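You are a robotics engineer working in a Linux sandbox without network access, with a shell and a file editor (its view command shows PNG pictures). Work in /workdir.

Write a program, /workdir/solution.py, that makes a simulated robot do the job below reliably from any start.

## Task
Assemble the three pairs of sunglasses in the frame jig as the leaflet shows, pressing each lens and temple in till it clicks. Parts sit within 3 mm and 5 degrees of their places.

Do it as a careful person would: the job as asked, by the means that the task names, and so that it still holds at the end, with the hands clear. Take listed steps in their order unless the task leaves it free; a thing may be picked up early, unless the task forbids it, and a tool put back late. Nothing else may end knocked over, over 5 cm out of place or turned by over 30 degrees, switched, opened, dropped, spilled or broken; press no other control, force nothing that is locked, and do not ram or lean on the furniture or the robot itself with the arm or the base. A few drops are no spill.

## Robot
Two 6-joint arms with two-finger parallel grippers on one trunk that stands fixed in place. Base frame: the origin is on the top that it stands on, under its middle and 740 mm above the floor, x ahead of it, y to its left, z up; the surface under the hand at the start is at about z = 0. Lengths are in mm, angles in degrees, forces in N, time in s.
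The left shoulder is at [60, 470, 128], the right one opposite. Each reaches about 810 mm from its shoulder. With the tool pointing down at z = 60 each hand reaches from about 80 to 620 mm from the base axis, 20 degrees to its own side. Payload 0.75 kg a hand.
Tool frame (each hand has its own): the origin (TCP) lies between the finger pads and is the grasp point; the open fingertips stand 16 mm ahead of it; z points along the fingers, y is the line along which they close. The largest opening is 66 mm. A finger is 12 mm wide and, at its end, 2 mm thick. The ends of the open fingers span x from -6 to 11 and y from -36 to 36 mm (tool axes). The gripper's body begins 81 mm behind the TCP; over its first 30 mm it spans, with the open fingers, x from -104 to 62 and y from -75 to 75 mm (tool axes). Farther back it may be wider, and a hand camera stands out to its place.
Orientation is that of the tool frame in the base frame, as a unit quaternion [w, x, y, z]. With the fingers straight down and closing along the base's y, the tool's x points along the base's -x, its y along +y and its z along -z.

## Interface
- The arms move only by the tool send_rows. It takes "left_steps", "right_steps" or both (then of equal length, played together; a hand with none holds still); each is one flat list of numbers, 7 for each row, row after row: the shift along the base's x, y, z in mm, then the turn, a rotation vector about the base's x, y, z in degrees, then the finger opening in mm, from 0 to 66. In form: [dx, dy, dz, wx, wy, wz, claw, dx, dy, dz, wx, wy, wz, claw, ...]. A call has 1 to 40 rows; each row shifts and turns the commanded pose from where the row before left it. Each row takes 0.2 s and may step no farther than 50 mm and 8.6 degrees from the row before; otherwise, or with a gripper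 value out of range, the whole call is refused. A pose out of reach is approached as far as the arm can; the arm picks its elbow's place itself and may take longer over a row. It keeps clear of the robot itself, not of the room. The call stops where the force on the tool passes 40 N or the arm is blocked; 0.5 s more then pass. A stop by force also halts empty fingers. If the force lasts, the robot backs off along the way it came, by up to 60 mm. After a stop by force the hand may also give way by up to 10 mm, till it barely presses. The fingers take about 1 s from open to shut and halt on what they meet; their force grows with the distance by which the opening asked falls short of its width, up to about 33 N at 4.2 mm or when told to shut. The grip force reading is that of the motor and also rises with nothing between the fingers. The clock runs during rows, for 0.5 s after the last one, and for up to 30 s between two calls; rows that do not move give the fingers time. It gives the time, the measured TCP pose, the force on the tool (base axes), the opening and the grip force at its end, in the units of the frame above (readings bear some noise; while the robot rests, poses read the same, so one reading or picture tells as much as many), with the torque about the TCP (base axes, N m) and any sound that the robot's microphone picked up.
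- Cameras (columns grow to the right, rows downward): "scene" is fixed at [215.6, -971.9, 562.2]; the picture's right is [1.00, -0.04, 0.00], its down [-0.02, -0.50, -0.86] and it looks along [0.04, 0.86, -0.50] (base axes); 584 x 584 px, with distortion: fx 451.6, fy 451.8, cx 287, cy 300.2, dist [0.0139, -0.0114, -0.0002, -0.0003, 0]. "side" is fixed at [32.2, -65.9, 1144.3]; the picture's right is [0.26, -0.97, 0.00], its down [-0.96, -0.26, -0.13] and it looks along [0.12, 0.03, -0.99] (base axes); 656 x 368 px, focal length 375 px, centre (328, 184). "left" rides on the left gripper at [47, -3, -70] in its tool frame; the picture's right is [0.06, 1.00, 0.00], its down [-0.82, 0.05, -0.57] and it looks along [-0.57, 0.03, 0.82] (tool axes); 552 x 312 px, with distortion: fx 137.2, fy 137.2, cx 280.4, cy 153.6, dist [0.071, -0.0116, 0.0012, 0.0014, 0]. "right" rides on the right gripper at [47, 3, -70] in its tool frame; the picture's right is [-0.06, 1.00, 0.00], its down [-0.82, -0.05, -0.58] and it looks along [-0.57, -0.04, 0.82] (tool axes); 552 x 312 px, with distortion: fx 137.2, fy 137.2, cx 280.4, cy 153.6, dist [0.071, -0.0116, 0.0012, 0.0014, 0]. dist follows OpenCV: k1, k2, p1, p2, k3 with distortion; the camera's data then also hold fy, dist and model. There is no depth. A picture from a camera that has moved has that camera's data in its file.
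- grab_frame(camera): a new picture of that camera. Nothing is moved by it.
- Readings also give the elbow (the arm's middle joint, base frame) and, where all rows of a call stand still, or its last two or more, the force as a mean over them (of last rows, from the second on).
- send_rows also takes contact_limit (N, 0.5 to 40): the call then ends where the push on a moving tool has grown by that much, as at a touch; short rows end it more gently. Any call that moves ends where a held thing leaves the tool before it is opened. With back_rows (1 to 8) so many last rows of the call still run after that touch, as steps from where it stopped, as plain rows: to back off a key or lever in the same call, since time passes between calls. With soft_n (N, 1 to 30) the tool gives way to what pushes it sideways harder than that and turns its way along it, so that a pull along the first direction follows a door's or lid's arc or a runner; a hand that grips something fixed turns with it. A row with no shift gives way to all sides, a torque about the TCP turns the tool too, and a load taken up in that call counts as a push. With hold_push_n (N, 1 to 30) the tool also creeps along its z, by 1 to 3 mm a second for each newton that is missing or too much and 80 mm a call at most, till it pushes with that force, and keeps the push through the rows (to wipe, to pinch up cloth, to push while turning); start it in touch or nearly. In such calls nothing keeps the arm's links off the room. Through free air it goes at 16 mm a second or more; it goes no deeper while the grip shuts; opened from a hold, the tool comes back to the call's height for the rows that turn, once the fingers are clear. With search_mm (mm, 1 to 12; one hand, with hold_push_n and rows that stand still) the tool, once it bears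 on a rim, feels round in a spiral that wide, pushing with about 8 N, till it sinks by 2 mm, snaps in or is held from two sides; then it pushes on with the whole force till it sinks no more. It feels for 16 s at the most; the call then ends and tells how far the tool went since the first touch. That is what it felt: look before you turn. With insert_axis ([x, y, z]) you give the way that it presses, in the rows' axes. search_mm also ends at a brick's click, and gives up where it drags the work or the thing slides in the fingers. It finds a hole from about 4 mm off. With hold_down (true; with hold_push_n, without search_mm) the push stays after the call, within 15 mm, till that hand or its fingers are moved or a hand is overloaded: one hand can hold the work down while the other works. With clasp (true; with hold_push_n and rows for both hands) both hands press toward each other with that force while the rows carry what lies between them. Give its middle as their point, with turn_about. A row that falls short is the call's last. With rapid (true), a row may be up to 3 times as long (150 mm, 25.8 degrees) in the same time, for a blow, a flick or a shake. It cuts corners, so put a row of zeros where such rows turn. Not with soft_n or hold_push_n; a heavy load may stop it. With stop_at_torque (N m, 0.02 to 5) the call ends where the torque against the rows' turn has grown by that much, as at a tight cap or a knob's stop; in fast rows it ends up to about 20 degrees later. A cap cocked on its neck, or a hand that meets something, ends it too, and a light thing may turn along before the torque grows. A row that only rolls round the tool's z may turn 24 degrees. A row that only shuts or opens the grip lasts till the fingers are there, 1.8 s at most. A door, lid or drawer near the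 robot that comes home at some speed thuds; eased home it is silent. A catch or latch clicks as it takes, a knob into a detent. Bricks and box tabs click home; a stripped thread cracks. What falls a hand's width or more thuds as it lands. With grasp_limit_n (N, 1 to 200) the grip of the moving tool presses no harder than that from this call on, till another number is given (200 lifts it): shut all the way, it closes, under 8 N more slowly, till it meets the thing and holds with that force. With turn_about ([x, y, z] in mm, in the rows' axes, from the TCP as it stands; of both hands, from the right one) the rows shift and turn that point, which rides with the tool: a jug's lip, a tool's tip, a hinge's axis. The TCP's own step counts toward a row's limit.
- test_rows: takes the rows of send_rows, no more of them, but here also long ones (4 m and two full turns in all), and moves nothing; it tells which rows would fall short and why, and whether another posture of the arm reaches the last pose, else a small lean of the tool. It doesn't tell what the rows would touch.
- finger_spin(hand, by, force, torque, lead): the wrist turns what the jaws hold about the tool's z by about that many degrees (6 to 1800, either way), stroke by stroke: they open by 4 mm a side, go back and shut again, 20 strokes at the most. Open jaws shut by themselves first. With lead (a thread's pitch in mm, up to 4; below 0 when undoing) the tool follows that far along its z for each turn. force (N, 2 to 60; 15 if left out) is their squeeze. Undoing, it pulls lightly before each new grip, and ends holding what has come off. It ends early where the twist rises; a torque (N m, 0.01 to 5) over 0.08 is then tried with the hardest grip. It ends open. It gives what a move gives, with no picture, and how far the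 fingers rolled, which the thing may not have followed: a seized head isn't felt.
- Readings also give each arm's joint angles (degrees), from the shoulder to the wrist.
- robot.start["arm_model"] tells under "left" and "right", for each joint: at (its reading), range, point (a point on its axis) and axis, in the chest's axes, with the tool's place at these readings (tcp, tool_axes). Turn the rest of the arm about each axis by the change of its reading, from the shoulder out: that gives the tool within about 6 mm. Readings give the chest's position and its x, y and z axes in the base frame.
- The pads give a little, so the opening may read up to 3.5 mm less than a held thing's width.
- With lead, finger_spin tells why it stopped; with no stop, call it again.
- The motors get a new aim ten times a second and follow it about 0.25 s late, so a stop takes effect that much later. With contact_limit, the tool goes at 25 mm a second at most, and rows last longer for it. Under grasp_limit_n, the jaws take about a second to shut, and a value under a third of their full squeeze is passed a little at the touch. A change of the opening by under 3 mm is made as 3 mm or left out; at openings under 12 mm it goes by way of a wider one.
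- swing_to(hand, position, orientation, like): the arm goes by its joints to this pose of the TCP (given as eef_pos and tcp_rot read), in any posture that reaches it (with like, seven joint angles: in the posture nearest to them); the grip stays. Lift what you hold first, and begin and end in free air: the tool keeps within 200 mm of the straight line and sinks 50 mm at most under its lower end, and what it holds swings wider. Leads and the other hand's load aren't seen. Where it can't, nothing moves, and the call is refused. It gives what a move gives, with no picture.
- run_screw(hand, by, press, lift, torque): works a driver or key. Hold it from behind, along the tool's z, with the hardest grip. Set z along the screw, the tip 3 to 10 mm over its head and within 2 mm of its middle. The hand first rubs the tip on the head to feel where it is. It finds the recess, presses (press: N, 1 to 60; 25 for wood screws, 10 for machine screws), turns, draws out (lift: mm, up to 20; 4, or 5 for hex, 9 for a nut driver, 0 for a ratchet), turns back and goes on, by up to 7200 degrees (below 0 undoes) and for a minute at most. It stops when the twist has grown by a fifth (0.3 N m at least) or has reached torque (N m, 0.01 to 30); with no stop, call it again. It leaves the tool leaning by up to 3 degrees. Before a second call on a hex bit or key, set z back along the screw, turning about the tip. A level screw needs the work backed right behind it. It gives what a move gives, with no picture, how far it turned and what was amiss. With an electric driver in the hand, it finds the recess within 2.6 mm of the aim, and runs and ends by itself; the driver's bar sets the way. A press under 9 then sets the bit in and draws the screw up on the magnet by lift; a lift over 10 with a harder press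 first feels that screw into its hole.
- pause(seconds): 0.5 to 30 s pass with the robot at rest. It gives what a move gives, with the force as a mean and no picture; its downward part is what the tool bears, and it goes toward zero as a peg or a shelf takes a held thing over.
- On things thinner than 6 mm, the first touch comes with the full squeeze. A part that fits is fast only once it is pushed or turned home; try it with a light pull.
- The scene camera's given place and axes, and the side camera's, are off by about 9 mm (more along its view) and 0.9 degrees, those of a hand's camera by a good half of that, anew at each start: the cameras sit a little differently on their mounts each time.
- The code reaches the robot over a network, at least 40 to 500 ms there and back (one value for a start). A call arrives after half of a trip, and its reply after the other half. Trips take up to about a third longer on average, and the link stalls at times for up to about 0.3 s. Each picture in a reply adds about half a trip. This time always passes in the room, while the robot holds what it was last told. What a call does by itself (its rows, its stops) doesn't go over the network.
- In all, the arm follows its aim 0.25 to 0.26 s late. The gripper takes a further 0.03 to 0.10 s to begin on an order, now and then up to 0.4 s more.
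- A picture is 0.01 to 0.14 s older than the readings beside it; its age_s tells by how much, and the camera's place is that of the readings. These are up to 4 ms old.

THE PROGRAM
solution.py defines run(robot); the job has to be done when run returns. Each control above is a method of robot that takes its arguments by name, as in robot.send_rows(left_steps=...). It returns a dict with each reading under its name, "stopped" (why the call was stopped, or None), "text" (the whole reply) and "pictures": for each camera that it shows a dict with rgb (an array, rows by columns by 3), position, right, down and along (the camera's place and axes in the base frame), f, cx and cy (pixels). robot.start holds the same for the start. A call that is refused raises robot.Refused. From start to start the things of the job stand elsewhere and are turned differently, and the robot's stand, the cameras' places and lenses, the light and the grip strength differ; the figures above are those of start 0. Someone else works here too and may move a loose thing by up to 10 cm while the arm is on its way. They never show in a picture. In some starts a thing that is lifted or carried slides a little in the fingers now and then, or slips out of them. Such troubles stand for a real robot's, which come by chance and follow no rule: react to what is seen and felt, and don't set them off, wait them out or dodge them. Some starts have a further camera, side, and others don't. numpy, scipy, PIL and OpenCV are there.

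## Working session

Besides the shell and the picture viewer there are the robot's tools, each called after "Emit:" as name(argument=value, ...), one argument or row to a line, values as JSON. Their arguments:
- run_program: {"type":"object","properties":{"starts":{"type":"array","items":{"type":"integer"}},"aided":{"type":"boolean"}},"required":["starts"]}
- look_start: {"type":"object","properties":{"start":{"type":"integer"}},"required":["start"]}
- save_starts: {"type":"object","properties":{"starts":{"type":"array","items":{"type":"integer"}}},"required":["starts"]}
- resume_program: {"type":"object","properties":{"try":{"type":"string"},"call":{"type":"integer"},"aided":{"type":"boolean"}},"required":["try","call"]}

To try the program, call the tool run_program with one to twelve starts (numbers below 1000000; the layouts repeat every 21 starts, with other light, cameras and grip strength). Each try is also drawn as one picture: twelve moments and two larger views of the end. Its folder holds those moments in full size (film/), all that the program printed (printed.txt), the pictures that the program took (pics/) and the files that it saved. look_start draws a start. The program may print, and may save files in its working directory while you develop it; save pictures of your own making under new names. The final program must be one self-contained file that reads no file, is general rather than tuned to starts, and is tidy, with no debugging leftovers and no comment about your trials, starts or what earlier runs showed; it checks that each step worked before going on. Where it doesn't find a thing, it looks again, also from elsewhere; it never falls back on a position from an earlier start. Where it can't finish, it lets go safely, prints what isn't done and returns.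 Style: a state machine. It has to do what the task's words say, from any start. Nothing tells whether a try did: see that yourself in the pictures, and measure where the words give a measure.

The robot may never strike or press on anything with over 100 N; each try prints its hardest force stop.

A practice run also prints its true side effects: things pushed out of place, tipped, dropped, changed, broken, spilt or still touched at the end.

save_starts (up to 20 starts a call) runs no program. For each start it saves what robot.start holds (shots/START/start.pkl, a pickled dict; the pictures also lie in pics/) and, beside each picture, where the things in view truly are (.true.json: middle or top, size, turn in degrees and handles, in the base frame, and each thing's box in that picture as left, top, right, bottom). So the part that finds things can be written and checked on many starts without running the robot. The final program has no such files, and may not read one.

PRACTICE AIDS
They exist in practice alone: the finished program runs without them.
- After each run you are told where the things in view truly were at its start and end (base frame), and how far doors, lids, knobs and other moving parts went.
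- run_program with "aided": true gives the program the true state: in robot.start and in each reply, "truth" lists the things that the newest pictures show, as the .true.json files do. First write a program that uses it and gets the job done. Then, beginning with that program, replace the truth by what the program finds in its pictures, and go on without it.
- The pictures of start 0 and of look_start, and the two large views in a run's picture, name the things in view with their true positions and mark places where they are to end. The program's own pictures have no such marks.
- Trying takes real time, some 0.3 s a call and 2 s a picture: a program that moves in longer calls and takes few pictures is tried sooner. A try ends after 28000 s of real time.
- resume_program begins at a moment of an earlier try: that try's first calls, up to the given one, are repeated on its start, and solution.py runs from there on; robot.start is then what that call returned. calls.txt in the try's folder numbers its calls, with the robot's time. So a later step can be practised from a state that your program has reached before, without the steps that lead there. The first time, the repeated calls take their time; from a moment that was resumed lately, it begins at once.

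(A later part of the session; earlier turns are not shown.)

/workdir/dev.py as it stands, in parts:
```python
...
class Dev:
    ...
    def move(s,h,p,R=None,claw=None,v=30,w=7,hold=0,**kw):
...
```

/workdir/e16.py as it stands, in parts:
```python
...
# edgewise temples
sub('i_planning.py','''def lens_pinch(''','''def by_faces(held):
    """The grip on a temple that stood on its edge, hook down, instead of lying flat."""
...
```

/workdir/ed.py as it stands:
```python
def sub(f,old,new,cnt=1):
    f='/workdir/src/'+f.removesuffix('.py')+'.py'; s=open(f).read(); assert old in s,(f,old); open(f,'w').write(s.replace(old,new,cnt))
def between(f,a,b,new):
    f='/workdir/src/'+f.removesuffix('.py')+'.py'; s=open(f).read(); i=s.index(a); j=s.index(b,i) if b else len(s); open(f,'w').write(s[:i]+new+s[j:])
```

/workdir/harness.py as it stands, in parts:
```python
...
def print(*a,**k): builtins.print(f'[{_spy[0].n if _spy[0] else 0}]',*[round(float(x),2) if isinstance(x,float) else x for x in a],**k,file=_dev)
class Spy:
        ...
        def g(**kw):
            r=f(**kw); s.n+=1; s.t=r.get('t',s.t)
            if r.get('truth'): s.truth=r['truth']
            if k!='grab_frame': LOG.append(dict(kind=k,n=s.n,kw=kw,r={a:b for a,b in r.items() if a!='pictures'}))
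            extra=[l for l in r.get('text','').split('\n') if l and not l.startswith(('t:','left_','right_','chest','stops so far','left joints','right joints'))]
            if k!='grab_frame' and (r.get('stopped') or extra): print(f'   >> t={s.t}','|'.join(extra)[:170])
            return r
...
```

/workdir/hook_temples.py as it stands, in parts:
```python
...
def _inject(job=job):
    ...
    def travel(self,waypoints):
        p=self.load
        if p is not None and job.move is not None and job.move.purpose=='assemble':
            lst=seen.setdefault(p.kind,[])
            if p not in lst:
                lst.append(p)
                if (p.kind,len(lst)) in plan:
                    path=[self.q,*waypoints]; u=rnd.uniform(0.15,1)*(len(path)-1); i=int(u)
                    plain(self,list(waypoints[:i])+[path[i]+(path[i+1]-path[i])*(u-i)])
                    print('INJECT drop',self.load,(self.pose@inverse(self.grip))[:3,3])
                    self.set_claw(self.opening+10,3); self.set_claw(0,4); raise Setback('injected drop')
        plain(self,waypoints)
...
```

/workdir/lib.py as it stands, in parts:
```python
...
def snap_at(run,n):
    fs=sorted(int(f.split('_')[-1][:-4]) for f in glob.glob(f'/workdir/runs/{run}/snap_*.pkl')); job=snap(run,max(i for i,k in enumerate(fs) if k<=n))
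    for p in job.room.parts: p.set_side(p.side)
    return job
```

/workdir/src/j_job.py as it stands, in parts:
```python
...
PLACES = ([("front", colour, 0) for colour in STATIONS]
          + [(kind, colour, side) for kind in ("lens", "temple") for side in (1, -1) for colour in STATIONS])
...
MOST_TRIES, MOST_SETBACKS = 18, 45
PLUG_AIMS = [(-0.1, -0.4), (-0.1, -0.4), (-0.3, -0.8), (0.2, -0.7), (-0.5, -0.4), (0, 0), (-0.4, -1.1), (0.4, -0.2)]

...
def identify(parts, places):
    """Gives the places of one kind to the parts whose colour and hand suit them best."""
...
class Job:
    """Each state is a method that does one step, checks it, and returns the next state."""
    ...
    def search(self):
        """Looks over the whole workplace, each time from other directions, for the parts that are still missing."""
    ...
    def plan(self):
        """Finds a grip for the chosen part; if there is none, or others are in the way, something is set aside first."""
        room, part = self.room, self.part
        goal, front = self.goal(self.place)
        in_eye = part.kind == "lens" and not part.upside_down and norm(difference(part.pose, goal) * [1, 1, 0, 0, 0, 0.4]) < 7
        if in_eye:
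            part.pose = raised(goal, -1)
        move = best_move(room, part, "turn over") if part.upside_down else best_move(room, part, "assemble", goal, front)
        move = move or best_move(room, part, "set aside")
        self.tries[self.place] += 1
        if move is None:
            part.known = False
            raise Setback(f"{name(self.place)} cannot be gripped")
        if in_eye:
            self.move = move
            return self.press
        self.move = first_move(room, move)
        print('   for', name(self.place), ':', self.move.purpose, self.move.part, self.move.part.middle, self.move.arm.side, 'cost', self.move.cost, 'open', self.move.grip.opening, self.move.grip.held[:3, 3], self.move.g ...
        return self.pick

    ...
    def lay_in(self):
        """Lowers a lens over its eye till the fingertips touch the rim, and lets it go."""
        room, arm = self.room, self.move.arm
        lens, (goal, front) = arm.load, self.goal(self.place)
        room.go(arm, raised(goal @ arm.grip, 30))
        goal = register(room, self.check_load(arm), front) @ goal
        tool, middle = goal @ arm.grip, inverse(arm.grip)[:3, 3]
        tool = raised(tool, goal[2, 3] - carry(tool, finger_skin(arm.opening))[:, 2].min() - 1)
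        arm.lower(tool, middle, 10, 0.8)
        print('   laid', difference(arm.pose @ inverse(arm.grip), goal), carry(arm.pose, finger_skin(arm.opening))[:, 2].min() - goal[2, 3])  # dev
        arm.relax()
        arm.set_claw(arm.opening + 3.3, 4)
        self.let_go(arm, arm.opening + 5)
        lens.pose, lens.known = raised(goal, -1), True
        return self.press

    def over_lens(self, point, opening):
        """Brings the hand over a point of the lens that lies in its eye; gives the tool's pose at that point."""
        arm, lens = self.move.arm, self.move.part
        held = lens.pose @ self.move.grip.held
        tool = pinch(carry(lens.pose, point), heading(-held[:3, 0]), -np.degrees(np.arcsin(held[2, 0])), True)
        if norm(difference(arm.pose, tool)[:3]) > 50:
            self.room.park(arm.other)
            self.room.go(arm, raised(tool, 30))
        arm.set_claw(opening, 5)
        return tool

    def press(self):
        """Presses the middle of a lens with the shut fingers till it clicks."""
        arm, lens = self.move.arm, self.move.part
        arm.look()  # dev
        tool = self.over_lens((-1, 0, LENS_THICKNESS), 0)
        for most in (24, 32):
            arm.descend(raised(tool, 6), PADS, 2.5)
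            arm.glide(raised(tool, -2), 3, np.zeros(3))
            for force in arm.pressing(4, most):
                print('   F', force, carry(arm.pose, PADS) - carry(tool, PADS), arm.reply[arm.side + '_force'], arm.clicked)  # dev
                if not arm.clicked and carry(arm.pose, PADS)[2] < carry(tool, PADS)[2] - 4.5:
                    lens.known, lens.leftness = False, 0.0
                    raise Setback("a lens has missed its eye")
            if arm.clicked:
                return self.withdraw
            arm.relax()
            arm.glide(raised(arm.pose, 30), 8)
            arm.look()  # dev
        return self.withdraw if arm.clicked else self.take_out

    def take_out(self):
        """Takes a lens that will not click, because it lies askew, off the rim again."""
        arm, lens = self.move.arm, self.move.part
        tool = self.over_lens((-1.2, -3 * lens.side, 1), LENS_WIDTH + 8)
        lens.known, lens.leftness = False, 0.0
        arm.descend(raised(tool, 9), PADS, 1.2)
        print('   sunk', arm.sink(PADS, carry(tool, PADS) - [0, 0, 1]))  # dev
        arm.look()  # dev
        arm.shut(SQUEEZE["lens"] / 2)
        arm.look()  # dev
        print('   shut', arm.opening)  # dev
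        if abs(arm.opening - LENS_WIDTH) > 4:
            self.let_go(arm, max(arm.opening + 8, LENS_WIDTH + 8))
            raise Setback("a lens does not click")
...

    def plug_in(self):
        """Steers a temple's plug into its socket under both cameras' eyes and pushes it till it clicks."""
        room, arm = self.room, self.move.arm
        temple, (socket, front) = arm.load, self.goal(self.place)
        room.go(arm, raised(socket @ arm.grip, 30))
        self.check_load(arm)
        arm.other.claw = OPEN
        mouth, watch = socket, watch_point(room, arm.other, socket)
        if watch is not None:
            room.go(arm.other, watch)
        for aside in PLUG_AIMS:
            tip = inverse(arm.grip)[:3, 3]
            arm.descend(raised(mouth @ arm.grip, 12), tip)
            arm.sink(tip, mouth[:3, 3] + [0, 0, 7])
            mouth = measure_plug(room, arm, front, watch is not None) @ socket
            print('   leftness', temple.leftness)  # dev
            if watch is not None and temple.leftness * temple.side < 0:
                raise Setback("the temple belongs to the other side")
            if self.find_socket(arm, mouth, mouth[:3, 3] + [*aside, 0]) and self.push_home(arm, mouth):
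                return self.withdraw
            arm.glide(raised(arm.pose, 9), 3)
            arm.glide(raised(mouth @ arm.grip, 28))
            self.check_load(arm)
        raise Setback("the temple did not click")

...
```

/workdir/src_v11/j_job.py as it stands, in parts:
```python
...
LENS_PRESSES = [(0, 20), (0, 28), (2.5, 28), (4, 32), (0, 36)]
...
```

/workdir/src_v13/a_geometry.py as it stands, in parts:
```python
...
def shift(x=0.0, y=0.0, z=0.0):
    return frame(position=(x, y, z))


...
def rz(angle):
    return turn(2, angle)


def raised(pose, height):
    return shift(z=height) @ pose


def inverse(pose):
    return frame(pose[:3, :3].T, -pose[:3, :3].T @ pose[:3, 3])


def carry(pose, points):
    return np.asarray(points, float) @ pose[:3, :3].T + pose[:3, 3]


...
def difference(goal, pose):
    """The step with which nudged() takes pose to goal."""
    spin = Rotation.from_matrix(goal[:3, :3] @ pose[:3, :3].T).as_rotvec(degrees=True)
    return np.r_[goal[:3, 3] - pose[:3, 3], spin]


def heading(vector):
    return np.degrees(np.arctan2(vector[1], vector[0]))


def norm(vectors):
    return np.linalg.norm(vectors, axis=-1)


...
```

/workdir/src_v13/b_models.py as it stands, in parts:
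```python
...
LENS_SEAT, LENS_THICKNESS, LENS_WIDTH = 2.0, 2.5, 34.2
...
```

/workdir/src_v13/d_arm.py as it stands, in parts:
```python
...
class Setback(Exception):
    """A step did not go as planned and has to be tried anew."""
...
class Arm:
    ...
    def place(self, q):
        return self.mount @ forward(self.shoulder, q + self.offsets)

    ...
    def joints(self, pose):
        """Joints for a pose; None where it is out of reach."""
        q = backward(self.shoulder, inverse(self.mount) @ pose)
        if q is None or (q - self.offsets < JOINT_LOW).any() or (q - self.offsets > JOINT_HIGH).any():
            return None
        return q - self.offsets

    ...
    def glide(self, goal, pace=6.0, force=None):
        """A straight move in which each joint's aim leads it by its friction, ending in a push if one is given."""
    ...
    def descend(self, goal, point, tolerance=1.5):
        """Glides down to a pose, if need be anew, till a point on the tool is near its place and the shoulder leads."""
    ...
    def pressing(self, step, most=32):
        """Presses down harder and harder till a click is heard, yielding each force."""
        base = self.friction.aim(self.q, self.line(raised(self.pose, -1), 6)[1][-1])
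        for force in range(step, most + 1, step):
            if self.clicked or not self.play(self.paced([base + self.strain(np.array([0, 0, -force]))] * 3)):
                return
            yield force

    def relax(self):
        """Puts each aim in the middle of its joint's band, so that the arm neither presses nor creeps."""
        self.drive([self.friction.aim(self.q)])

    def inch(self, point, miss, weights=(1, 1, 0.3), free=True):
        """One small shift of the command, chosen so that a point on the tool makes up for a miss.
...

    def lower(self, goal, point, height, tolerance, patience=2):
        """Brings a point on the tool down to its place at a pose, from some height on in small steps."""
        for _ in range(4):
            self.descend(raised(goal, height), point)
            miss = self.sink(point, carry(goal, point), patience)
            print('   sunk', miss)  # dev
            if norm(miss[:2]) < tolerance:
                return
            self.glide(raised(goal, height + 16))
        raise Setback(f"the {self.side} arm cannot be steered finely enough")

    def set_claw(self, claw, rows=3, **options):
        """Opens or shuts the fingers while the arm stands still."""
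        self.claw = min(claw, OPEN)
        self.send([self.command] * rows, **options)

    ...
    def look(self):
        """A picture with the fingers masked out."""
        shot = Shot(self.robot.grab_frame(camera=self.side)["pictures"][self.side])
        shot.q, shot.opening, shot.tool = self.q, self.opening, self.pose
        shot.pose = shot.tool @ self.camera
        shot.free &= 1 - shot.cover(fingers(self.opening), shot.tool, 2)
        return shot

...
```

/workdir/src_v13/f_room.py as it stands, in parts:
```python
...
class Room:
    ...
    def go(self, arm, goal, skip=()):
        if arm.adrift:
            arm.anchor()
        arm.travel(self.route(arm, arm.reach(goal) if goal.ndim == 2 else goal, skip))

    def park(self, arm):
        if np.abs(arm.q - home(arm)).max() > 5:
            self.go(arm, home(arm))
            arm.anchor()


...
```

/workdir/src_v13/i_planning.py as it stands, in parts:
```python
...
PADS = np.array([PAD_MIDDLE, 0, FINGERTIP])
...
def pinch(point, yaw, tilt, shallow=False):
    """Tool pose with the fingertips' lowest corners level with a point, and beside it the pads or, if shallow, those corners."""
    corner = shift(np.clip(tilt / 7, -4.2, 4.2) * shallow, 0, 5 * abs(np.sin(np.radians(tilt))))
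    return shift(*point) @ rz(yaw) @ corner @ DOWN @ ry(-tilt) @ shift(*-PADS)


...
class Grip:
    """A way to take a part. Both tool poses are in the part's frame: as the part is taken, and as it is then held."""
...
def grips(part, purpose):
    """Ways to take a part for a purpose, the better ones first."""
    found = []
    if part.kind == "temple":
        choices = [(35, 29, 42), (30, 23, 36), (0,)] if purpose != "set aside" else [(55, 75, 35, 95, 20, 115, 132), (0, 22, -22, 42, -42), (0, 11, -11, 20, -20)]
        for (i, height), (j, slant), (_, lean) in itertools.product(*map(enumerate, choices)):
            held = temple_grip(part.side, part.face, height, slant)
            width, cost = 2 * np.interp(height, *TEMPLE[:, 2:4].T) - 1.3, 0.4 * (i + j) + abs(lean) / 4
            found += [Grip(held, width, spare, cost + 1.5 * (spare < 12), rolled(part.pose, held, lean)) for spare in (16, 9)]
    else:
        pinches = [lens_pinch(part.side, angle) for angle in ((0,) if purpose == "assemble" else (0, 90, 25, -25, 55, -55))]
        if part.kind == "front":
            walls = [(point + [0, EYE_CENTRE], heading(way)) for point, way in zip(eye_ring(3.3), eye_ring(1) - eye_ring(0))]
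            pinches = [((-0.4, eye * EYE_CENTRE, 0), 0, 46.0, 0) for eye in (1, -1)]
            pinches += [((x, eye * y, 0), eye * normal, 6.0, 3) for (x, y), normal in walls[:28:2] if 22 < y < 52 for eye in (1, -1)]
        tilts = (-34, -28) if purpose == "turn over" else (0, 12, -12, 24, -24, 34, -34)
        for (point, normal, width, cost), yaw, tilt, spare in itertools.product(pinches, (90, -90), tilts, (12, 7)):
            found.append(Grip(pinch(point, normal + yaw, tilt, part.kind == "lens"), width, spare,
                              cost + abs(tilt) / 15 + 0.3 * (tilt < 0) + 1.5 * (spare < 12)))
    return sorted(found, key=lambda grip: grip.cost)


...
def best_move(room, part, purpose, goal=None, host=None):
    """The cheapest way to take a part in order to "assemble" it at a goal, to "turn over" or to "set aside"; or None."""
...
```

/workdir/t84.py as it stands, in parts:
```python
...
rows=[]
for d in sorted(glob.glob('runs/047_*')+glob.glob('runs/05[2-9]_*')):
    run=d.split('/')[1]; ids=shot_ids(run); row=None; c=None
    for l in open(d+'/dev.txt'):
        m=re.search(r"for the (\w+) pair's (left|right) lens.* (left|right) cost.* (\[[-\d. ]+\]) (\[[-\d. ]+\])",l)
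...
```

```bash
cd /workdir && cat > e20.py <<'E'
from ed import *
sub('i_planning','''        for (point, normal, width, cost), yaw, tilt, spare in itertools.product(pinches, (90, -90), tilts, (12, 7)):
            found.append(Grip(pinch(point, normal + yaw, tilt, part.kind == "lens"), width, spare,
                              cost + abs(tilt) / 15 + 0.3 * (tilt < 0) + 1.5 * (spare < 12)))''','''        for (point, normal, width, cost), yaw, tilt, spare in itertools.product(pinches, (90, -90), tilts, (12, 7)):
            slanting_view = max(tilt, 0) / 4 if part.kind == "lens" and purpose == "assemble" else 0
            found.append(Grip(pinch(point, normal + yaw, tilt, part.kind == "lens"), width, spare,
                              cost + abs(tilt) / 15 + 0.3 * (tilt < 0) + 1.5 * (spare < 12) + slanting_view))''')
E
python e20.py; cat > t86.py <<'E'
from lib import *
import re,sys
for d in sorted(glob.glob('runs/053_*')+glob.glob('runs/047_*')):
    run=d.split('/')[1]
    n=[int(l[1:l.index(']')]) for l in open(d+'/dev.txt') if re.search(r"for the \w+ pair's left lens",l)]
    if not n: continue
    job=snap_at(run,n[0]); room=job.room; out=[]
    places=[p for p in PLACES if p[0]=='lens']
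    owners=identify([p for p in room.loose if p.kind=='lens'],places)
    for pl in places:
        if pl not in owners or ('front',pl[1],0) not in job.filled: continue
        goal,front=job.goal(pl); m=best_move(room,owners[pl],'assemble',goal,front)
        if m is None: out.append('None'); continue
        tool=goal@m.grip.held; q=m.arm.joints(tool)
        out.append('%s%+3.0f %.1f q3 %3.0f'%(m.arm.side[0],-np.degrees(np.arcsin(m.grip.held[2,0])),m.cost,q[2]))
    print(run,' | '.join(out))
E
python t86.py 2>&1 | tail -30; grep -n "JOINT_LOW\b" src/a_geometry.py | head -3
```

```text
047_start64 r-24 1.9 q3  62 | r +0 0.9 q3  53 | r +0 0.0 q3  67 | r +0 0.6 q3  55 | r +0 0.0 q3  75 | r +0 0.0 q3  88
047_start66 r-34 2.6 q3  58 | r-24 1.9 q3  68 | r-12 1.3 q3  68 | r-12 1.8 q3  54 | r +0 0.0 q3  61 | r +0 0.0 q3  74
047_start68 r-34 2.8 q3  56 | r-24 1.9 q3  67 | r-12 1.1 q3  67 | r-24 1.9 q3  67 | r +0 0.0 q3  60 | r +0 0.0 q3  73
047_start69 r-34 2.6 q3  58 | r-24 1.9 q3  68 | r-12 1.5 q3  68 | r-12 1.8 q3  54 | r +0 0.0 q3  62 | r +0 0.0 q3  74
047_start73 r-34 2.6 q3  60 | r-24 1.9 q3  68 | r-12 1.1 q3  69 | r-12 1.5 q3  56 | r +0 0.0 q3  61 | r +0 0.0 q3  75
047_start75 r-12 1.1 q3  62 | r +0 0.0 q3  68 | r +0 0.0 q3  82 | r +0 0.0 q3  67 | r +0 0.0 q3  86 | r +0 0.0 q3 100
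047_start79 r-34 2.8 q3  57 | r-24 1.9 q3  66 | r-12 1.1 q3  67 | r-24 1.9 q3  67 | r +0 0.0 q3  59 | r +0 0.0 q3  73
047_start80 r-34 3.0 q3  55 | r-24 1.9 q3  65 | r-12 1.1 q3  66 | r-24 1.9 q3  66 | r +0 0.2 q3  58 | r +0 0.0 q3  72
047_start81 r-24 1.9 q3  64 | r +0 0.7 q3  55 | r +0 0.0 q3  69 | r +0 0.2 q3  58 | r +0 0.0 q3  76 | r +0 0.0 q3  90
047_start82 r-34 2.9 q3  56 | r-24 1.9 q3  66 | r-12 1.1 q3  67 | r-24 1.9 q3  67 | r +0 0.0 q3  59 | r +0 0.0 q3  73
053_start104 r-34 2.9 q3  56 | r-24 1.9 q3  66 | r-12 1.1 q3  67 | r-24 1.9 q3  67 | r +0 0.0 q3  59 | r +0 0.0 q3  73
053_start84 r-34 2.8 q3  57 | r-24 1.9 q3  67 | r-24 1.9 q3  67 | r +0 0.0 q3  60 | r +0 0.0 q3  73
053_start85 r-24 1.9 q3  62 | r +0 0.9 q3  53 | r +0 0.0 q3  67 | r +0 0.6 q3  55 | r +0 0.0 q3  74 | r +0 0.0 q3  88
053_start86 r-34 2.6 q3  59 | r-24 1.9 q3  68 | r-12 1.1 q3  68 | r-12 1.8 q3  55 | r +0 0.0 q3  61 | r +0 0.0 q3  74
053_start87 r-34 2.6 q3  59 | r-24 1.9 q3  68 | r-12 1.3 q3  68 | r-12 1.8 q3  55 | r +0 0.0 q3  61 | r +0 0.0 q3  74
053_start89 r-34 2.8 q3  56 | r-24 1.9 q3  67 | r-12 1.1 q3  68 | r-24 1.9 q3  67 | r +0 0.0 q3  60 | r +0 0.0 q3  74
053_start91 r-34 2.6 q3  58 | r-24 1.9 q3  68 | r-12 1.1 q3  68 | r-12 1.8 q3  55 | r +0 0.0 q3  61 | r +0 0.0 q3  74
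053_start92 l-34 2.6 q3  88 | r-24 1.9 q3  68 | r-12 1.6 q3  69 | r-12 1.7 q3  55 | r +0 0.0 q3  62 | r +0 0.0 q3  75
053_start95 r-34 2.6 q3  59 | r-24 1.9 q3  68 | r-12 1.3 q3  69 | r-12 1.7 q3  55 | r +0 0.0 q3  62 | r +0 0.0 q3  75
053_start97 r-34 2.7 q3  57 | r-24 1.9 q3  66 | r-12 1.5 q3  67 | r-24 1.9 q3  68 | r +0 0.0 q3  59 | r +0 0.0 q3  73
91:JOINT_LOW = np.array([-170, -98, 34, -165, 12, -168.0])
```

```bash
cd /workdir && cat src/g_finding*
```

```text
# ---------------------------------------------------------------- finding the fixtures and the parts

WORKPLACE = (-330, 340), (-540, 470)
FIXTURES = {"rest": (REST, 1), "tray": (TRAY, -1), "holder": (HOLDER, -1)}


def blend(chart, shots, height, images):
    """Mean of the images' values at the cells, near cameras counting more; 0 where none sees the cell."""
    total, weights = 0, 1e-3
    for shot, image in zip(shots, images):
        values, seen = chart.view(shot, height, image)
        weight = seen * (300 / norm(chart.points(height) - shot.pose[:3, 3])) ** 6
        total, weights = total + weight * values, weights + weight
    return total / weights


def covered(points, pose, corners, margin):
    """Whether points lie over a box, seen from above."""
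    local = carry(inverse(pose), points)[..., :2]
    return ((local > corners[:, :2].min(0) - margin) & (local < corners[:, :2].max(0) + margin)).all(-1)


def find_fixtures(shots):
    """The leaflet, the front rest, the lens tray and the temple holder, as far as they are seen."""
    chart, pale = Chart(*WORKPLACE, 3.0), [np.float32(paleness(shot.rgb)) for shot in shots]
    cells = chart.points(0)
    taken = covered(cells, np.eye(4), JIG_PLATE, 2)
    points, weights = edge_stamp(LEAFLET[0] * [15, 1, 1], 12)
    foot = points[:, 0] < 30
    score, yaw = chart.sweep([blend(chart, shots, 0, pale) * ~taken], [(points[foot], weights[foot])], np.arange(-20, 21))
    _, pose = chart.peaks(np.where(cells[..., 0] > JIG_PLATE[:, 0].max(), score, -1), yaw, 1, 30)[0]
    found = {"leaflet": (pose @ ry(LEAFLET_LEAN), LEAFLET)}
    taken |= covered(cells, pose, LEAFLET[0] * [60, 1.1, 1], 2)
    for name, (pieces, side) in FIXTURES.items():
        layer = np.where(taken, -1, blend(chart, shots, pieces[0][:, 2].max(), pale))
        score, yaw = chart.sweep([layer], [edge_stamp(pieces[0], 9)], np.arange(-90, 90, 2))
        score, pose = chart.peaks(np.where(side * cells[..., 1] > 0, score, -1), yaw, 1, 30)[0]
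        if score > 0.4:
            found[name] = fit_fixture(pieces, shots, pose).pose, pieces
            taken |= covered(cells, found[name][0], pieces[0], 2)
    return found


def fit_fixture(pieces, shots, pose):
    plate = Model(pieces[:1], "pale", spacing=6.0)
    return fit(lambda at, reach: [group for shot in shots for group in plate.observe(shot, at, reach)],
               pose, information(10, 10, 0.01, 0.01, 0.01, 5), (4, 3, 2, 1))


def tinted(rgb, colour):
    """For each pixel, how much it has the tint of a pair's lenses, or of any pair's, judged against the mat's colour."""
    red, light, blue = np.moveaxis(np.log((rgb + 4) / (np.median(np.r_[rgb[is_mat(rgb)], [(50, 90, 60)]], axis=0) + 4)), -1, 0)
    red, blue = red - light, blue - light
    misfit = {"red": np.hypot((red - 0.47) / 0.15, (blue - 0.31) / 0.1) + np.maximum(light + 0.2, 0) / 0.15,
              "brown": np.maximum(0.9 - red + blue, 0) / 0.25 + np.maximum(red - 1.35, 0) / 0.15,
              "black": np.hypot((red - 1.66 * blue - 0.15) / 0.08, blue / 0.25) + np.maximum(light + 0.15, 0) / 0.15}
    return np.exp(-0.5 * misfit.get(colour, np.min(list(misfit.values()), axis=0)) ** 2)


def disc(shot, distance, radius):
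    """A kernel that covers a radius (mm) in a picture taken from some distance."""
    return cv2.getStructuringElement(cv2.MORPH_ELLIPSE, (2 * min(int(radius * shot.focal[0] / distance), 39) + 3,) * 2)


def cues(shot, distance, part):
    """For each pixel, how much it looks like a given part, and how much like a plug."""
    rgb = cv2.GaussianBlur(shot.rgb, None, 1.2 if part.kind == "lens" else 0.6)
    if part.kind == "lens":
        light = rgb[..., 1] * is_mat(rgb)
        shaded = (1 - light / (cv2.morphologyEx(light, cv2.MORPH_CLOSE, np.ones_like(disc(shot, distance, 26))) + 1)) * is_mat(rgb)
        like = np.float32(np.maximum(tinted(rgb, part.colour), np.clip(4 * shaded - 0.4, 0, 0.85) * (part.colour not in ("red", "brown"))))
        like = cv2.morphologyEx(cv2.GaussianBlur(like, None, 1), cv2.MORPH_OPEN, disc(shot, distance, 4))
        return np.dstack([like, 0 * like])
    kernel = disc(shot, distance, 10)
    light, green, mat = rgb[..., 1].copy(), greenness(rgb), is_mat(rgb)
    ground_light, ground_green = (cv2.morphologyEx(image, cv2.MORPH_CLOSE, kernel) for image in (light, green))
    bare = mat & (green > 0.7 * np.median(np.r_[green[mat], 40]))
    darker = 1.5 * (1 - light / (ground_light + 1)) * ~bare
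    faded = 1.2 * (1 - green / np.maximum(ground_green, 1)) * (ground_green > 0.12 * ground_light + 4)
    dark = np.clip(np.maximum(darker, faded), 0, 1)
    metal = np.clip(3 * rgb.min(-1) / np.percentile(np.r_[light[mat], 120], 60) - 1.5, 0, 1)
    return np.float32(np.dstack([dark, dark * metal]))


def showing(shots, points, count=4):
    """The pictures that show most of the points from near by."""
    worth = [shot.shows(points).mean() / norm(points.mean(0) - shot.pose[:3, 3]) for shot in shots]
    return [shots[k] for k in np.argsort(worth)[::-1][:count] if worth[k] > 0.35 * max(worth)]


def screened(shots, fixtures):
    """The pictures, with a note of what the fixtures hide."""
    for shot in shots:
        shot.surface = np.zeros(shot.free.shape, np.uint8)
        for name, (pose, pieces) in fixtures.items():
            for height in (250,) if name == "leaflet" else (12, 18, 23, 28, 34):
                slices = [np.maximum(piece, [-np.inf, -np.inf, height % 250]) for piece in pieces if piece[:, 2].max() >= height]
                shot.surface = np.maximum(shot.surface, height * shot.cover(slices, pose))
    return shots


def without(shots, parts, margin=1):
    """The pictures with some parts masked out."""
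    shots = [copy.copy(shot) for shot in shots]
    for shot, part in itertools.product(shots, parts):
        shot.free = shot.free & 1 - shot.cover(part.model.pieces, part.pose, margin)
    return shots


def without_flanks(shots, fixtures):
    """The pictures with the fixtures' shaded flanks, which look like temples, masked out."""
    shots = without(shots, [])
    for shot, (pose, pieces) in itertools.product(shots, fixtures.values()):
        for piece in pieces:
            flank = shot.cover([piece], pose) > shot.cover([piece[piece[:, 2] == piece[:, 2].max()]], pose)
            shot.free = shot.free & 1 - cv2.dilate(np.uint8(flank), np.ones((3, 3), np.uint8))
    return shots


def seek(part, shots, axes, spreads, floor=None):
    """Coarse pose at which a part's stamp matches the pictures, and how well, by a narrowing random search.

    The part is shifted along the given axes and turned about them.
    """
    random, (points, weights) = np.random.default_rng(0), part.stamp
    arms, distances = carry(inverse(axes) @ part.pose, points), [norm(part.middle - shot.pose[:3, 3]) for shot in shots]
    images = [cues(shot, distance, part) for shot, distance in zip(shots, distances)]
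    mean, covariance = np.zeros(6), np.diag(np.square(spreads))
    for blur in np.geomspace(4.0, 1.5, 9):
        steps = random.multivariate_normal(mean, covariance, 500)
        spins = Rotation.from_rotvec(steps[:, 3:], degrees=True).as_matrix()
        points = carry(axes, arms @ spins.transpose(0, 2, 1) + steps[:, None, :3])
        total, count = 0.2 * np.array([0.3, 0]), 0.2
        for shot, image, distance in zip(shots, images, distances):
            pixels = shot.pixels(points)
            steepness = min(2 * unit(shot.pose[:3, 3] - part.middle)[2], 1)
            seen = steepness**3 * shot.sees(pixels, points[..., 2])[..., None]
            total = total + seen * shot.sample(pixels, cv2.GaussianBlur(image, None, blur * shot.focal[0] / distance))
            count = count + seen
        match = (total / count * weights).sum((1, 2))
        score = match - 0.002 * norm(steps / spreads) ** 2
        if floor is not None:
            score -= 0.01 * np.abs((points[..., 2] - floor(points))[:, weights[:, 0] > 0].min(1) - 2.5)
        best = steps[np.argsort(-score)[:40]]
        mean, covariance = best.mean(0), 1.2 * np.cov(best.T, ddof=0) + np.outer(best.mean(0) - mean, best.mean(0) - mean)
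    return axes @ nudged(np.eye(4), mean) @ inverse(axes) @ part.pose, float(np.sort(match)[-20])


def fit_part(part, shots, pose, prior, widths=(3, 2, 1, 0.7)):
    return fit(lambda at, reach: [g for shot in shots for g in part.model.observe(shot, at, reach)], pose, prior, widths)


def lying(side, face):
    """Pose of a temple that lies along x on level ground; face is 1 where its left face is on top."""
    return shift(-70, 0, 2.5) @ ry(90) @ rz(90 * face) @ rz(-10 * side)


def redness(part, shots):
    """How much redder than the mat a part is, glare left out."""
    points = carry(part.pose, part.spine[part.spine[:, 2] > 16] if part.kind == "temple" else part.spine)
    colours = [shot.sample(shot.pixels(points)[None])[0][shot.shows(points)] for shot in shots]
    if part.kind != "lens":
        colours = [each[~is_mat(each)] for each in colours]
    colours, mat = (np.concatenate(found + [np.ones((1, 3))]) for found in (colours, [s.rgb[is_mat(s.rgb)] for s in shots]))
    colours = colours[colours.min(1) <= np.percentile(colours.min(1), 60)]
    return np.log((np.median(colours, axis=0) + 3) / (np.median(mat, axis=0) + 3)) @ [1, -1, 0]


def twin(part):
    """The part of the other hand that lies closest to a lens or a temple."""
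    other = Part(part.kind, part.pose, -part.side)
    if part.kind == "temple":
        spin = Rotation.align_vectors(part.points - part.middle, other.spine - other.spine.mean(0))[0].as_matrix()
        other.pose = frame(spin, part.middle - spin @ other.spine.mean(0))
    return other


def variants(part):
    """Other ways in which a lens or a temple may lie at about the same place."""
    if part.kind == "temple":
        return [Part("temple", part.pose @ rz(roll), part.side, part.colour) for roll in range(45, 360, 45)] + [
            Part("temple", part.pose @ rz(180), -part.side, part.colour)]
    return [Part("lens", shift(*part.middle) @ rz(yaw), side, part.colour) for yaw in range(0, 360, 40) for side in (1, -1)]


def examine(part, shots, floor):
    """Fits a part to pictures of the place where it is thought to lie."""
    coarse, match = seek(part, shots, shift(*part.middle), np.array([6, 6, 6, 7, 7, 5.0]), floor)
    found = fit_part(part, shots, coarse, information(4, 4, 4, 5, 5, 5), (2, 1.5, 1, 0.7))
    if part.kind == "lens":
        flat = shift(*found.pose[:2, 3], floor(carry(found.pose, part.spine)).max()) @ rz(heading(found.pose[:3, 0]))
        flat = fit_part(part, shots, flat, information(4, 4, 0.5, 0.5, 0.5, 5))
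        found = flat if flat.score > found.score - 0.06 else found
    part.pose = found.pose
    part.quality = found.score * match - 0.015 * max((part.points[:, 2] - floor(part.points)).min() - 10, 0)
    return part


def leftness(part, shots):
    """By how much the left one of a pair fits the pictures better than the right one."""
    return sum(each.side * fit_part(each, shots, each.pose, information(4, 4, 4, 5, 5, 5), (2, 1, 0.7, 0.5, 0.5)).score
               for each in (part, twin(part)))


def spot(shape, shots, floor, area=WORKPLACE, count=10):
    """Whatever in the pictures looks like a given part, the likeliest first."""
    kind, chart, heights = shape.kind, Chart(*area, 2.0), (3, 12, 22, 36)
    images = [cues(shot, max(shot.pose[2, 3], 100), shape) for shot in shots]
    layers = [[cv2.GaussianBlur(blend(chart, shots, height, [image[..., k].copy() for image in images]), None, 0.8)
               for k in range(2 if kind == "temple" else 1)] for height in heights]
    spotted = []
    for rest in [lying(shape.side, 1), lying(shape.side, -1)] if kind == "temple" else [np.eye(4)]:
        stamps = [(carry(rest, shape.stamp[0])[weights != 0, :2], weights[weights != 0]) for weights in shape.stamp[1].T]
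        peaks = [(score, shift(z=height - 3) @ pose) for height, layer in zip(heights, layers)
                 for score, pose in chart.peaks(*chart.sweep(layer, stamps, np.arange(0, 360, 5)), count, 10)]
        tried = []
        for score, pose in sorted(peaks, key=lambda peak: -peak[0]):
            if score > 0.25 and all(norm(difference(pose, other) * [1, 1, 0, 0, 0, 1]) > 18 for other in tried):
                tried.append(pose)
                part = Part(kind, pose @ rest, shape.side, shape.colour)
                spotted.append(examine(part, showing(shots, part.points), floor))
    distinct = []
    for part in sorted(spotted, key=lambda part: -part.quality):
        if overlap(part, distinct) < 0.45 and all(low < middle < high for middle, (low, high) in zip(part.middle, WORKPLACE)):
            distinct.append(part)
    return distinct


def overlap(part, others):
    """Share of a part that lies where others lie, seen from above."""
    if not others:
        return 0.0
    tree = cKDTree(np.concatenate([other.points for other in others]) * [1, 1, 0.3])
    return np.mean(tree.query(part.points * [1, 1, 0.3])[0] < 5)
```

```bash
cd /workdir && cat src/f_room*
```

```text
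# ---------------------------------------------------------------- the parts, and keeping clear of things

class Part:
    """A front, a lens or a temple. Its colour is that of its pair; side is 1 for left and -1 for right."""

    def __init__(self, kind, pose=None, side=-1, colour=None):
        self.kind, self.pose, self.colour = kind, pose, colour
        self.known, self.done, self.looks = False, False, 0
        self.quality, self.redness, self.leftness = 0.0, 0.0, 0.0
        self.set_side(side)

    def set_side(self, side):
        self.side = side
        if self.kind == "front":
            self.model, self.spine = Model(front_pieces()), front_spine()
            self.stamp = stamp((self.spine, 1, 0))
        elif self.kind == "lens":
            self.model, self.spine = Model(lens_pieces(side), "tinted"), lens_spine(side)
            self.stamp = stamp((self.spine, 1, 0), (level(eye_ring(5) * [1, side], 1.2), -0.7, 0))
        else:
            self.model, self.spine = Model(temple_pieces(side)), temple_spine(side)
            beyond = np.array([2.5 * self.spine[-1] - 1.5 * self.spine[-2], (0, 0, -6)])
            self.stamp = stamp((self.spine[3:], 0.93, -0.35), (self.spine[:3], 0.07, 0.25), (beyond, -0.15, 0))

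    @property
    def points(self):
        return carry(self.pose, self.spine)

    @property
    def middle(self):
        return self.points.mean(0)

    @property
    def face(self):
        """Which side of a lying temple is on top."""
        return 1 if self.pose[2, 1] > 0 else -1

    @property
    def upside_down(self):
        """Whether a part has to be turned over first; a lens then looks like one of the other hand."""
        return self.face != WORKING_FACE if self.kind == "temple" else self.leftness * self.side < 0

    def prefer(self, rivals):
        """Takes on the pose of a rival that suits the pictures clearly better."""
        best = max(rivals, key=lambda rival: rival.quality, default=self)
        if best.quality > max(self.quality + 0.05, LIKELY[self.kind]):
            self.pose, self.quality = best.pose, best.quality
            self.set_side(best.side)
            print('   instead', self.quality, self.middle)  # dev

    def __str__(self):  # dev
        return f"{self.colour} {self.kind} {self.side}"  # dev


def stamp(*groups):
    """Points with a weight for each of the two cues; the points of a group share its weights."""
    return (np.concatenate([points for points, *_ in groups]),
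            np.concatenate([np.tile(weights, (len(points), 1)) / len(points) for points, *weights in groups]))


WORKING_FACE = -1
LIKELY, SURE, CERTAIN = {"front": 0.3, "lens": 0.3, "temple": 0.33}, {"front": 0.5, "lens": 0.4, "temple": 0.5}, 0.72
PART_RADIUS, ARM_RADIUS, SHOULDER_RADIUS, FAR = 3.3, 9.0, 118.0, 30.0


class Room:
    """What stands where, and ways for the arms between it."""

    def __init__(self, arms):
        self.arms, self.parts = arms, []
        arms[0].other, arms[1].other = arms[1], arms[0]
        self.fixtures = {"jig": (np.eye(4), [JIG_PLATE] + SEATS)}

    @property
    def loose(self):
        return [part for part in self.parts if not part.done]

    def hiding(self, part):
        """The parts whose pixels are left out when a part is looked at; a lens lies on a front, not under it."""
        return [other for other in self.parts if other is not part and (other.known or other.quality > SURE[other.kind])
                and (part.kind, other.kind) != ("lens", "front")]

    def relief(self):
        """A function that gives the height of the fixtures under points."""
        chart = Chart(*WORKPLACE, 2.0)
        cells, heights = chart.points(0), np.zeros(chart.grid.shape[:2])
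        for name, (pose, pieces) in self.fixtures.items():
            for piece in pieces if name != "leaflet" else []:
                heights = np.maximum(heights, covered(cells, pose, piece, 0) * piece[:, 2].max())

        def floor(points):
            index = np.clip(np.rint((points[..., :2] - chart.grid[0, 0]) / chart.cell), 0, np.subtract(heights.shape, 1))
            return heights[tuple(np.moveaxis(index.astype(int), -1, 0))]
        return floor

    def gauge(self, arm, skip=(), ground=0.0):
        """A function that gives the distance of points, up to a limit, from all but the arm and the skipped things."""
        other, shoulder = arm.other, carry(arm.mount, arm.shoulder)
        blocks = [*self.fixtures.values(), (arm.mount, TRUNK), (other.mount @ shift(*other.shoulder[:2]), PEDESTAL),
                  (arm.mount @ shift(*arm.shoulder[:2]), PEDESTAL), (np.eye(4), NEIGHBOURS)]
        blocks = [(inverse(pose), np.min(pieces, 1), np.max(pieces, 1)) for pose, pieces in blocks]
        things = [part.points for part in self.parts if part not in (*skip, arm.load, other.load)]
        trees = [(cKDTree(np.concatenate(things)), PART_RADIUS)] if things else []
        if other not in skip:
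            trees.append((cKDTree(other.body(other.q)), ARM_RADIUS))

        def distance(points):
            nearest = np.minimum(np.minimum(points[:, 2] - ground, FAR), norm(points - shoulder) - SHOULDER_RADIUS)
            for into, low, high in blocks:
                local = carry(into, points)
                near = ((local > low.min(0) - FAR) & (local < high.max(0) + FAR)).all(1)
                if near.any():
                    beyond = np.maximum(low - local[near, None], local[near, None] - high)
                    gaps = norm(np.maximum(beyond, 0)) + np.minimum(beyond.max(-1), 0)
                    nearest[near] = np.minimum(nearest[near], gaps.min(1))
            for tree, radius in trees:
                nearest = np.minimum(nearest, tree.query(points, distance_upper_bound=radius + FAR)[0] - radius)
            return nearest
        return distance

    @staticmethod
    def is_free(arm, start, goal, distance, margin):
        """Whether a move by the joints keeps the margin, or near its ends as much as these have."""
        bodies = [arm.body(q) for q in np.linspace(start, goal, 4)]
        length = 3 * norm(np.diff(bodies, axis=0)).max()
        count, ends = int(length / margin) + 2, [distance(bodies[0]).min(), distance(bodies[-1]).min()]
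        for k in sorted(range(1, count), key=lambda k: -(k & -k)):
            way = length * k / count
            needed = min(margin, ends[0] - 2 + 0.15 * way, ends[1] - 2 + 0.15 * (length - way))
            if distance(arm.body(start + (goal - start) * k / count)).min() < max(needed, 1):
                return False
        return True

    @staticmethod
    def escapes(arm, q):
        """Joints with the tool higher, drawn back, or drawn in towards the shoulder."""
        pose, up = arm.place(q), np.array([0, 0, 1.0])
        inward, back = unit((carry(arm.mount, arm.shoulder) - pose[:3, 3]) * [1, 1, 0]), -pose[:3, 2]
        moves = [height * up for height in (35, 80, 150)] + [60 * back, 130 * back, 90 * inward + 50 * up, 60 * inward + 170 * up]
        reached = [arm.joints(shift(*move) @ pose) for move in moves]
        return [each for each in reached if each is not None] + [q - [0, angle, 0, 0, 0, 0] for angle in (5, 12, 24)]

    def route(self, arm, goal, skip=()):
        """Waypoints of a free way to the goal's joints."""
        distance = self.gauge(arm, skip)
        spare = [home(arm), *self.escapes(arm, arm.q), *self.escapes(arm, goal)]
        random = np.random.default_rng(0)
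        for margin, extra in ((20, 0), (10, 0), (10, 25), (7, 60)):
            for end in (arm.q, goal) * extra:
                spare.append(np.clip(end + random.normal([0, -8, 0, 0, 0, 0], [12, 10, 15, 15, 15, 15]), JOINT_LOW, JOINT_HIGH))
            stops = np.array([arm.q, goal] + [q for q in spare if distance(arm.body(q)).min() > margin])
            costs, free = effort(stops[:, None], stops) + 8, set()
            while True:
                total, previous = dijkstra(costs, indices=1, return_predecessors=True)
                if np.isinf(total[0]):
                    break
                path = [0]
                while path[-1] != 1:
                    path.append(previous[path[-1]])
                for a, b in zip(path, path[1:]):
                    if (a, b) not in free and not self.is_free(arm, stops[a], stops[b], distance, margin):
                        costs[a, b] = costs[b, a] = 0
                        break
                    free.add((a, b))
                else:
                    return list(stops[path[1:]])
        raise Setback(f"the {arm.side} arm finds no free way")

    def go(self, arm, goal, skip=()):
        if arm.adrift:
            arm.anchor()
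        arm.travel(self.route(arm, arm.reach(goal) if goal.ndim == 2 else goal, skip))

    def park(self, arm):
        if np.abs(arm.q - home(arm)).max() > 5:
            self.go(arm, home(arm))
            arm.anchor()


def effort(start, goal):
    return np.abs(goal - start) @ [1.5, 1.5, 1, 0.5, 0.5, 0.4]


def home(arm):
    """Joints with the hand high up and out of the other arm's way."""
    return backward(arm.shoulder, shift(300, arm.sign * 420, 250) @ DOWN)
```

```bash
cd /workdir && cat > e21.py <<'E'
from ed import *
s=open('src/j_job.py').read()
a=s.index('    def over_lens(self'); b=s.index('    def plug_in(self')
s=s[:a]+'''    def press(self):
        """Presses the middle of a lens with the shut fingers till it clicks; if it does not, it is rubbed into its eye first."""
        room, arm, lens = self.room, self.move.arm, self.move.part
        held, middle = lens.pose @ self.move.grip.held, carry(lens.pose, (-1, 0, LENS_THICKNESS))
        tool = pinch(middle, heading(-held[:3, 0]), -np.degrees(np.arcsin(held[2, 0])), True)
        if norm(difference(arm.pose, tool)[:3]) > 50:
            room.park(arm.other)
            room.go(arm, raised(tool, 30))
        arm.look()  # dev
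        arm.set_claw(0, 5)
        for strokes, most in LENS_PRESSES:
            arm.descend(raised(tool, 6), PADS, 2.5)
            arm.glide(raised(tool, -2), 3, np.array([0, 0, -2.0 if strokes else 0]))
            touch = carry(arm.pose, PADS)
            for x, y in strokes:
                arm.drag(PADS, touch + [x, y * lens.side, 0])
                print('   dragged', x, y * lens.side, carry(arm.pose, PADS) - touch, arm.reply[arm.side + '_force'])  # dev
            for force in arm.pressing(4, most):
                print('   F', force, carry(arm.pose, PADS) - carry(tool, PADS), arm.reply[arm.side + '_force'], arm.clicked)  # dev
                if not arm.clicked and carry(arm.pose, PADS)[2] < carry(tool, PADS)[2] - 4.5:
                    lens.known, lens.leftness = False, 0.0
                    raise Setback("a lens has missed its eye")
            if arm.clicked:
                return self.withdraw
            arm.relax()
            arm.glide(raised(arm.pose, 30), 8)
            arm.look()  # dev
        if arm.clicked:
            return self.withdraw
        lens.known, lens.leftness, lens.jammed = False, 0.0, True
        raise Setback("a lens does not click")

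'''+s[b:]
open('src/j_job.py','w').write(s)
sub('j_job','PLUG_AIMS =','LENS_PRESSES = [((), 24), (((0, -5), (0, 6), (0, 0)), 28), (((4, -4), (-4, 4), (4, 4), (-4, -4), (0, 0)), 32)]\nPLUG_AIMS =')
sub('j_job','''in_eye = part.kind == "lens" and not part.upside_down and norm(difference(part.pose, goal) * [1, 1, 0, 0, 0, 0.4]) < 7''','''in_eye = (part.kind == "lens" and not (part.upside_down or part.jammed)
                  and norm(difference(part.pose, goal) * [1, 1, 0, 0, 0, 0.4]) < 7)''')
sub('j_job','''        lens.pose, lens.known = raised(goal, -1), True
''','''        lens.pose, lens.known, lens.jammed = raised(goal, -1), True, False
''')
sub('f_room','self.known, self.done, self.looks = False, False, 0','self.known, self.done, self.jammed, self.looks = False, False, False, 0')
sub('d_arm','''    def lower(self, goal''','''    def drag(self, point, goal):
        """Slides a point on the tool, which bears on something, towards a goal till it is there or held fast."""
        for _ in range(8):
            miss = (goal - carry(self.pose, point))[:2]
            if norm(miss) > 1:
                self.inch(point, np.r_[miss * min(2.5 / norm(miss), 1), -0.1], free=False)

    def lower(self, goal''')
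E
python e21.py && python mk.py && cat > hook_rub.py <<'E'
globals()['MOST_SETBACKS']=20
for p in job.room.parts: p.jammed=False
def _inj(job=job):
    k=int(os.getcwd().split('start')[-1]); rnd=np.random.default_rng(k); plain=globals()['register']; done=set()
    OFF=[(0,4,0),(0,-4.5,0),(3.5,0,0),(-3,3,5),(2,-5,-8),(0,6,8)]
    order=rnd.permutation(6)
    def register(room,shot,front):
        step=plain(room,shot,front)
        if job.place[0]=='lens' and job.place not in done and INJ:
            x,y,a=OFF[order[len(done)]]; done.add(job.place); g=job.goal(job.place)[0]
            print('INJECT offset',x,y*job.place[2],a)
            return step@g@shift(x,y*job.place[2])@rz(a)@inverse(g)
        return step
    globals()['register']=register
    op=Job.open_places
    Job.open_places=lambda self:[p for p in op(self) if p[0]!='temple']
_inj()
E
(echo "globals()['INJ']=True"; cat hook_rub.py) > hook.py
for k in 87 95 86 91; do grep -m1 -n "for the .* left lens" runs/053_start$k/dev.txt | cut -c1-80; done
```

```text
161:[286]    for the red pair's left lens : assemble red lens 1 [ -31.99 -165.06
167:[289]    for the red pair's left lens : assemble red lens 1 [  -0.06 -163.36
159:[282]    for the red pair's left lens : assemble red lens 1 [  -0.87 -163.32
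155:[270]    for the red pair's left lens : assemble red lens 1 [ -11.99 -147.24
```

```bash
cd /workdir && (echo "globals()['INJ']=int(os.getcwd().split('start')[-1])<109"; cat hook_rub.py) > hook.py
```

```text
(no output)
```

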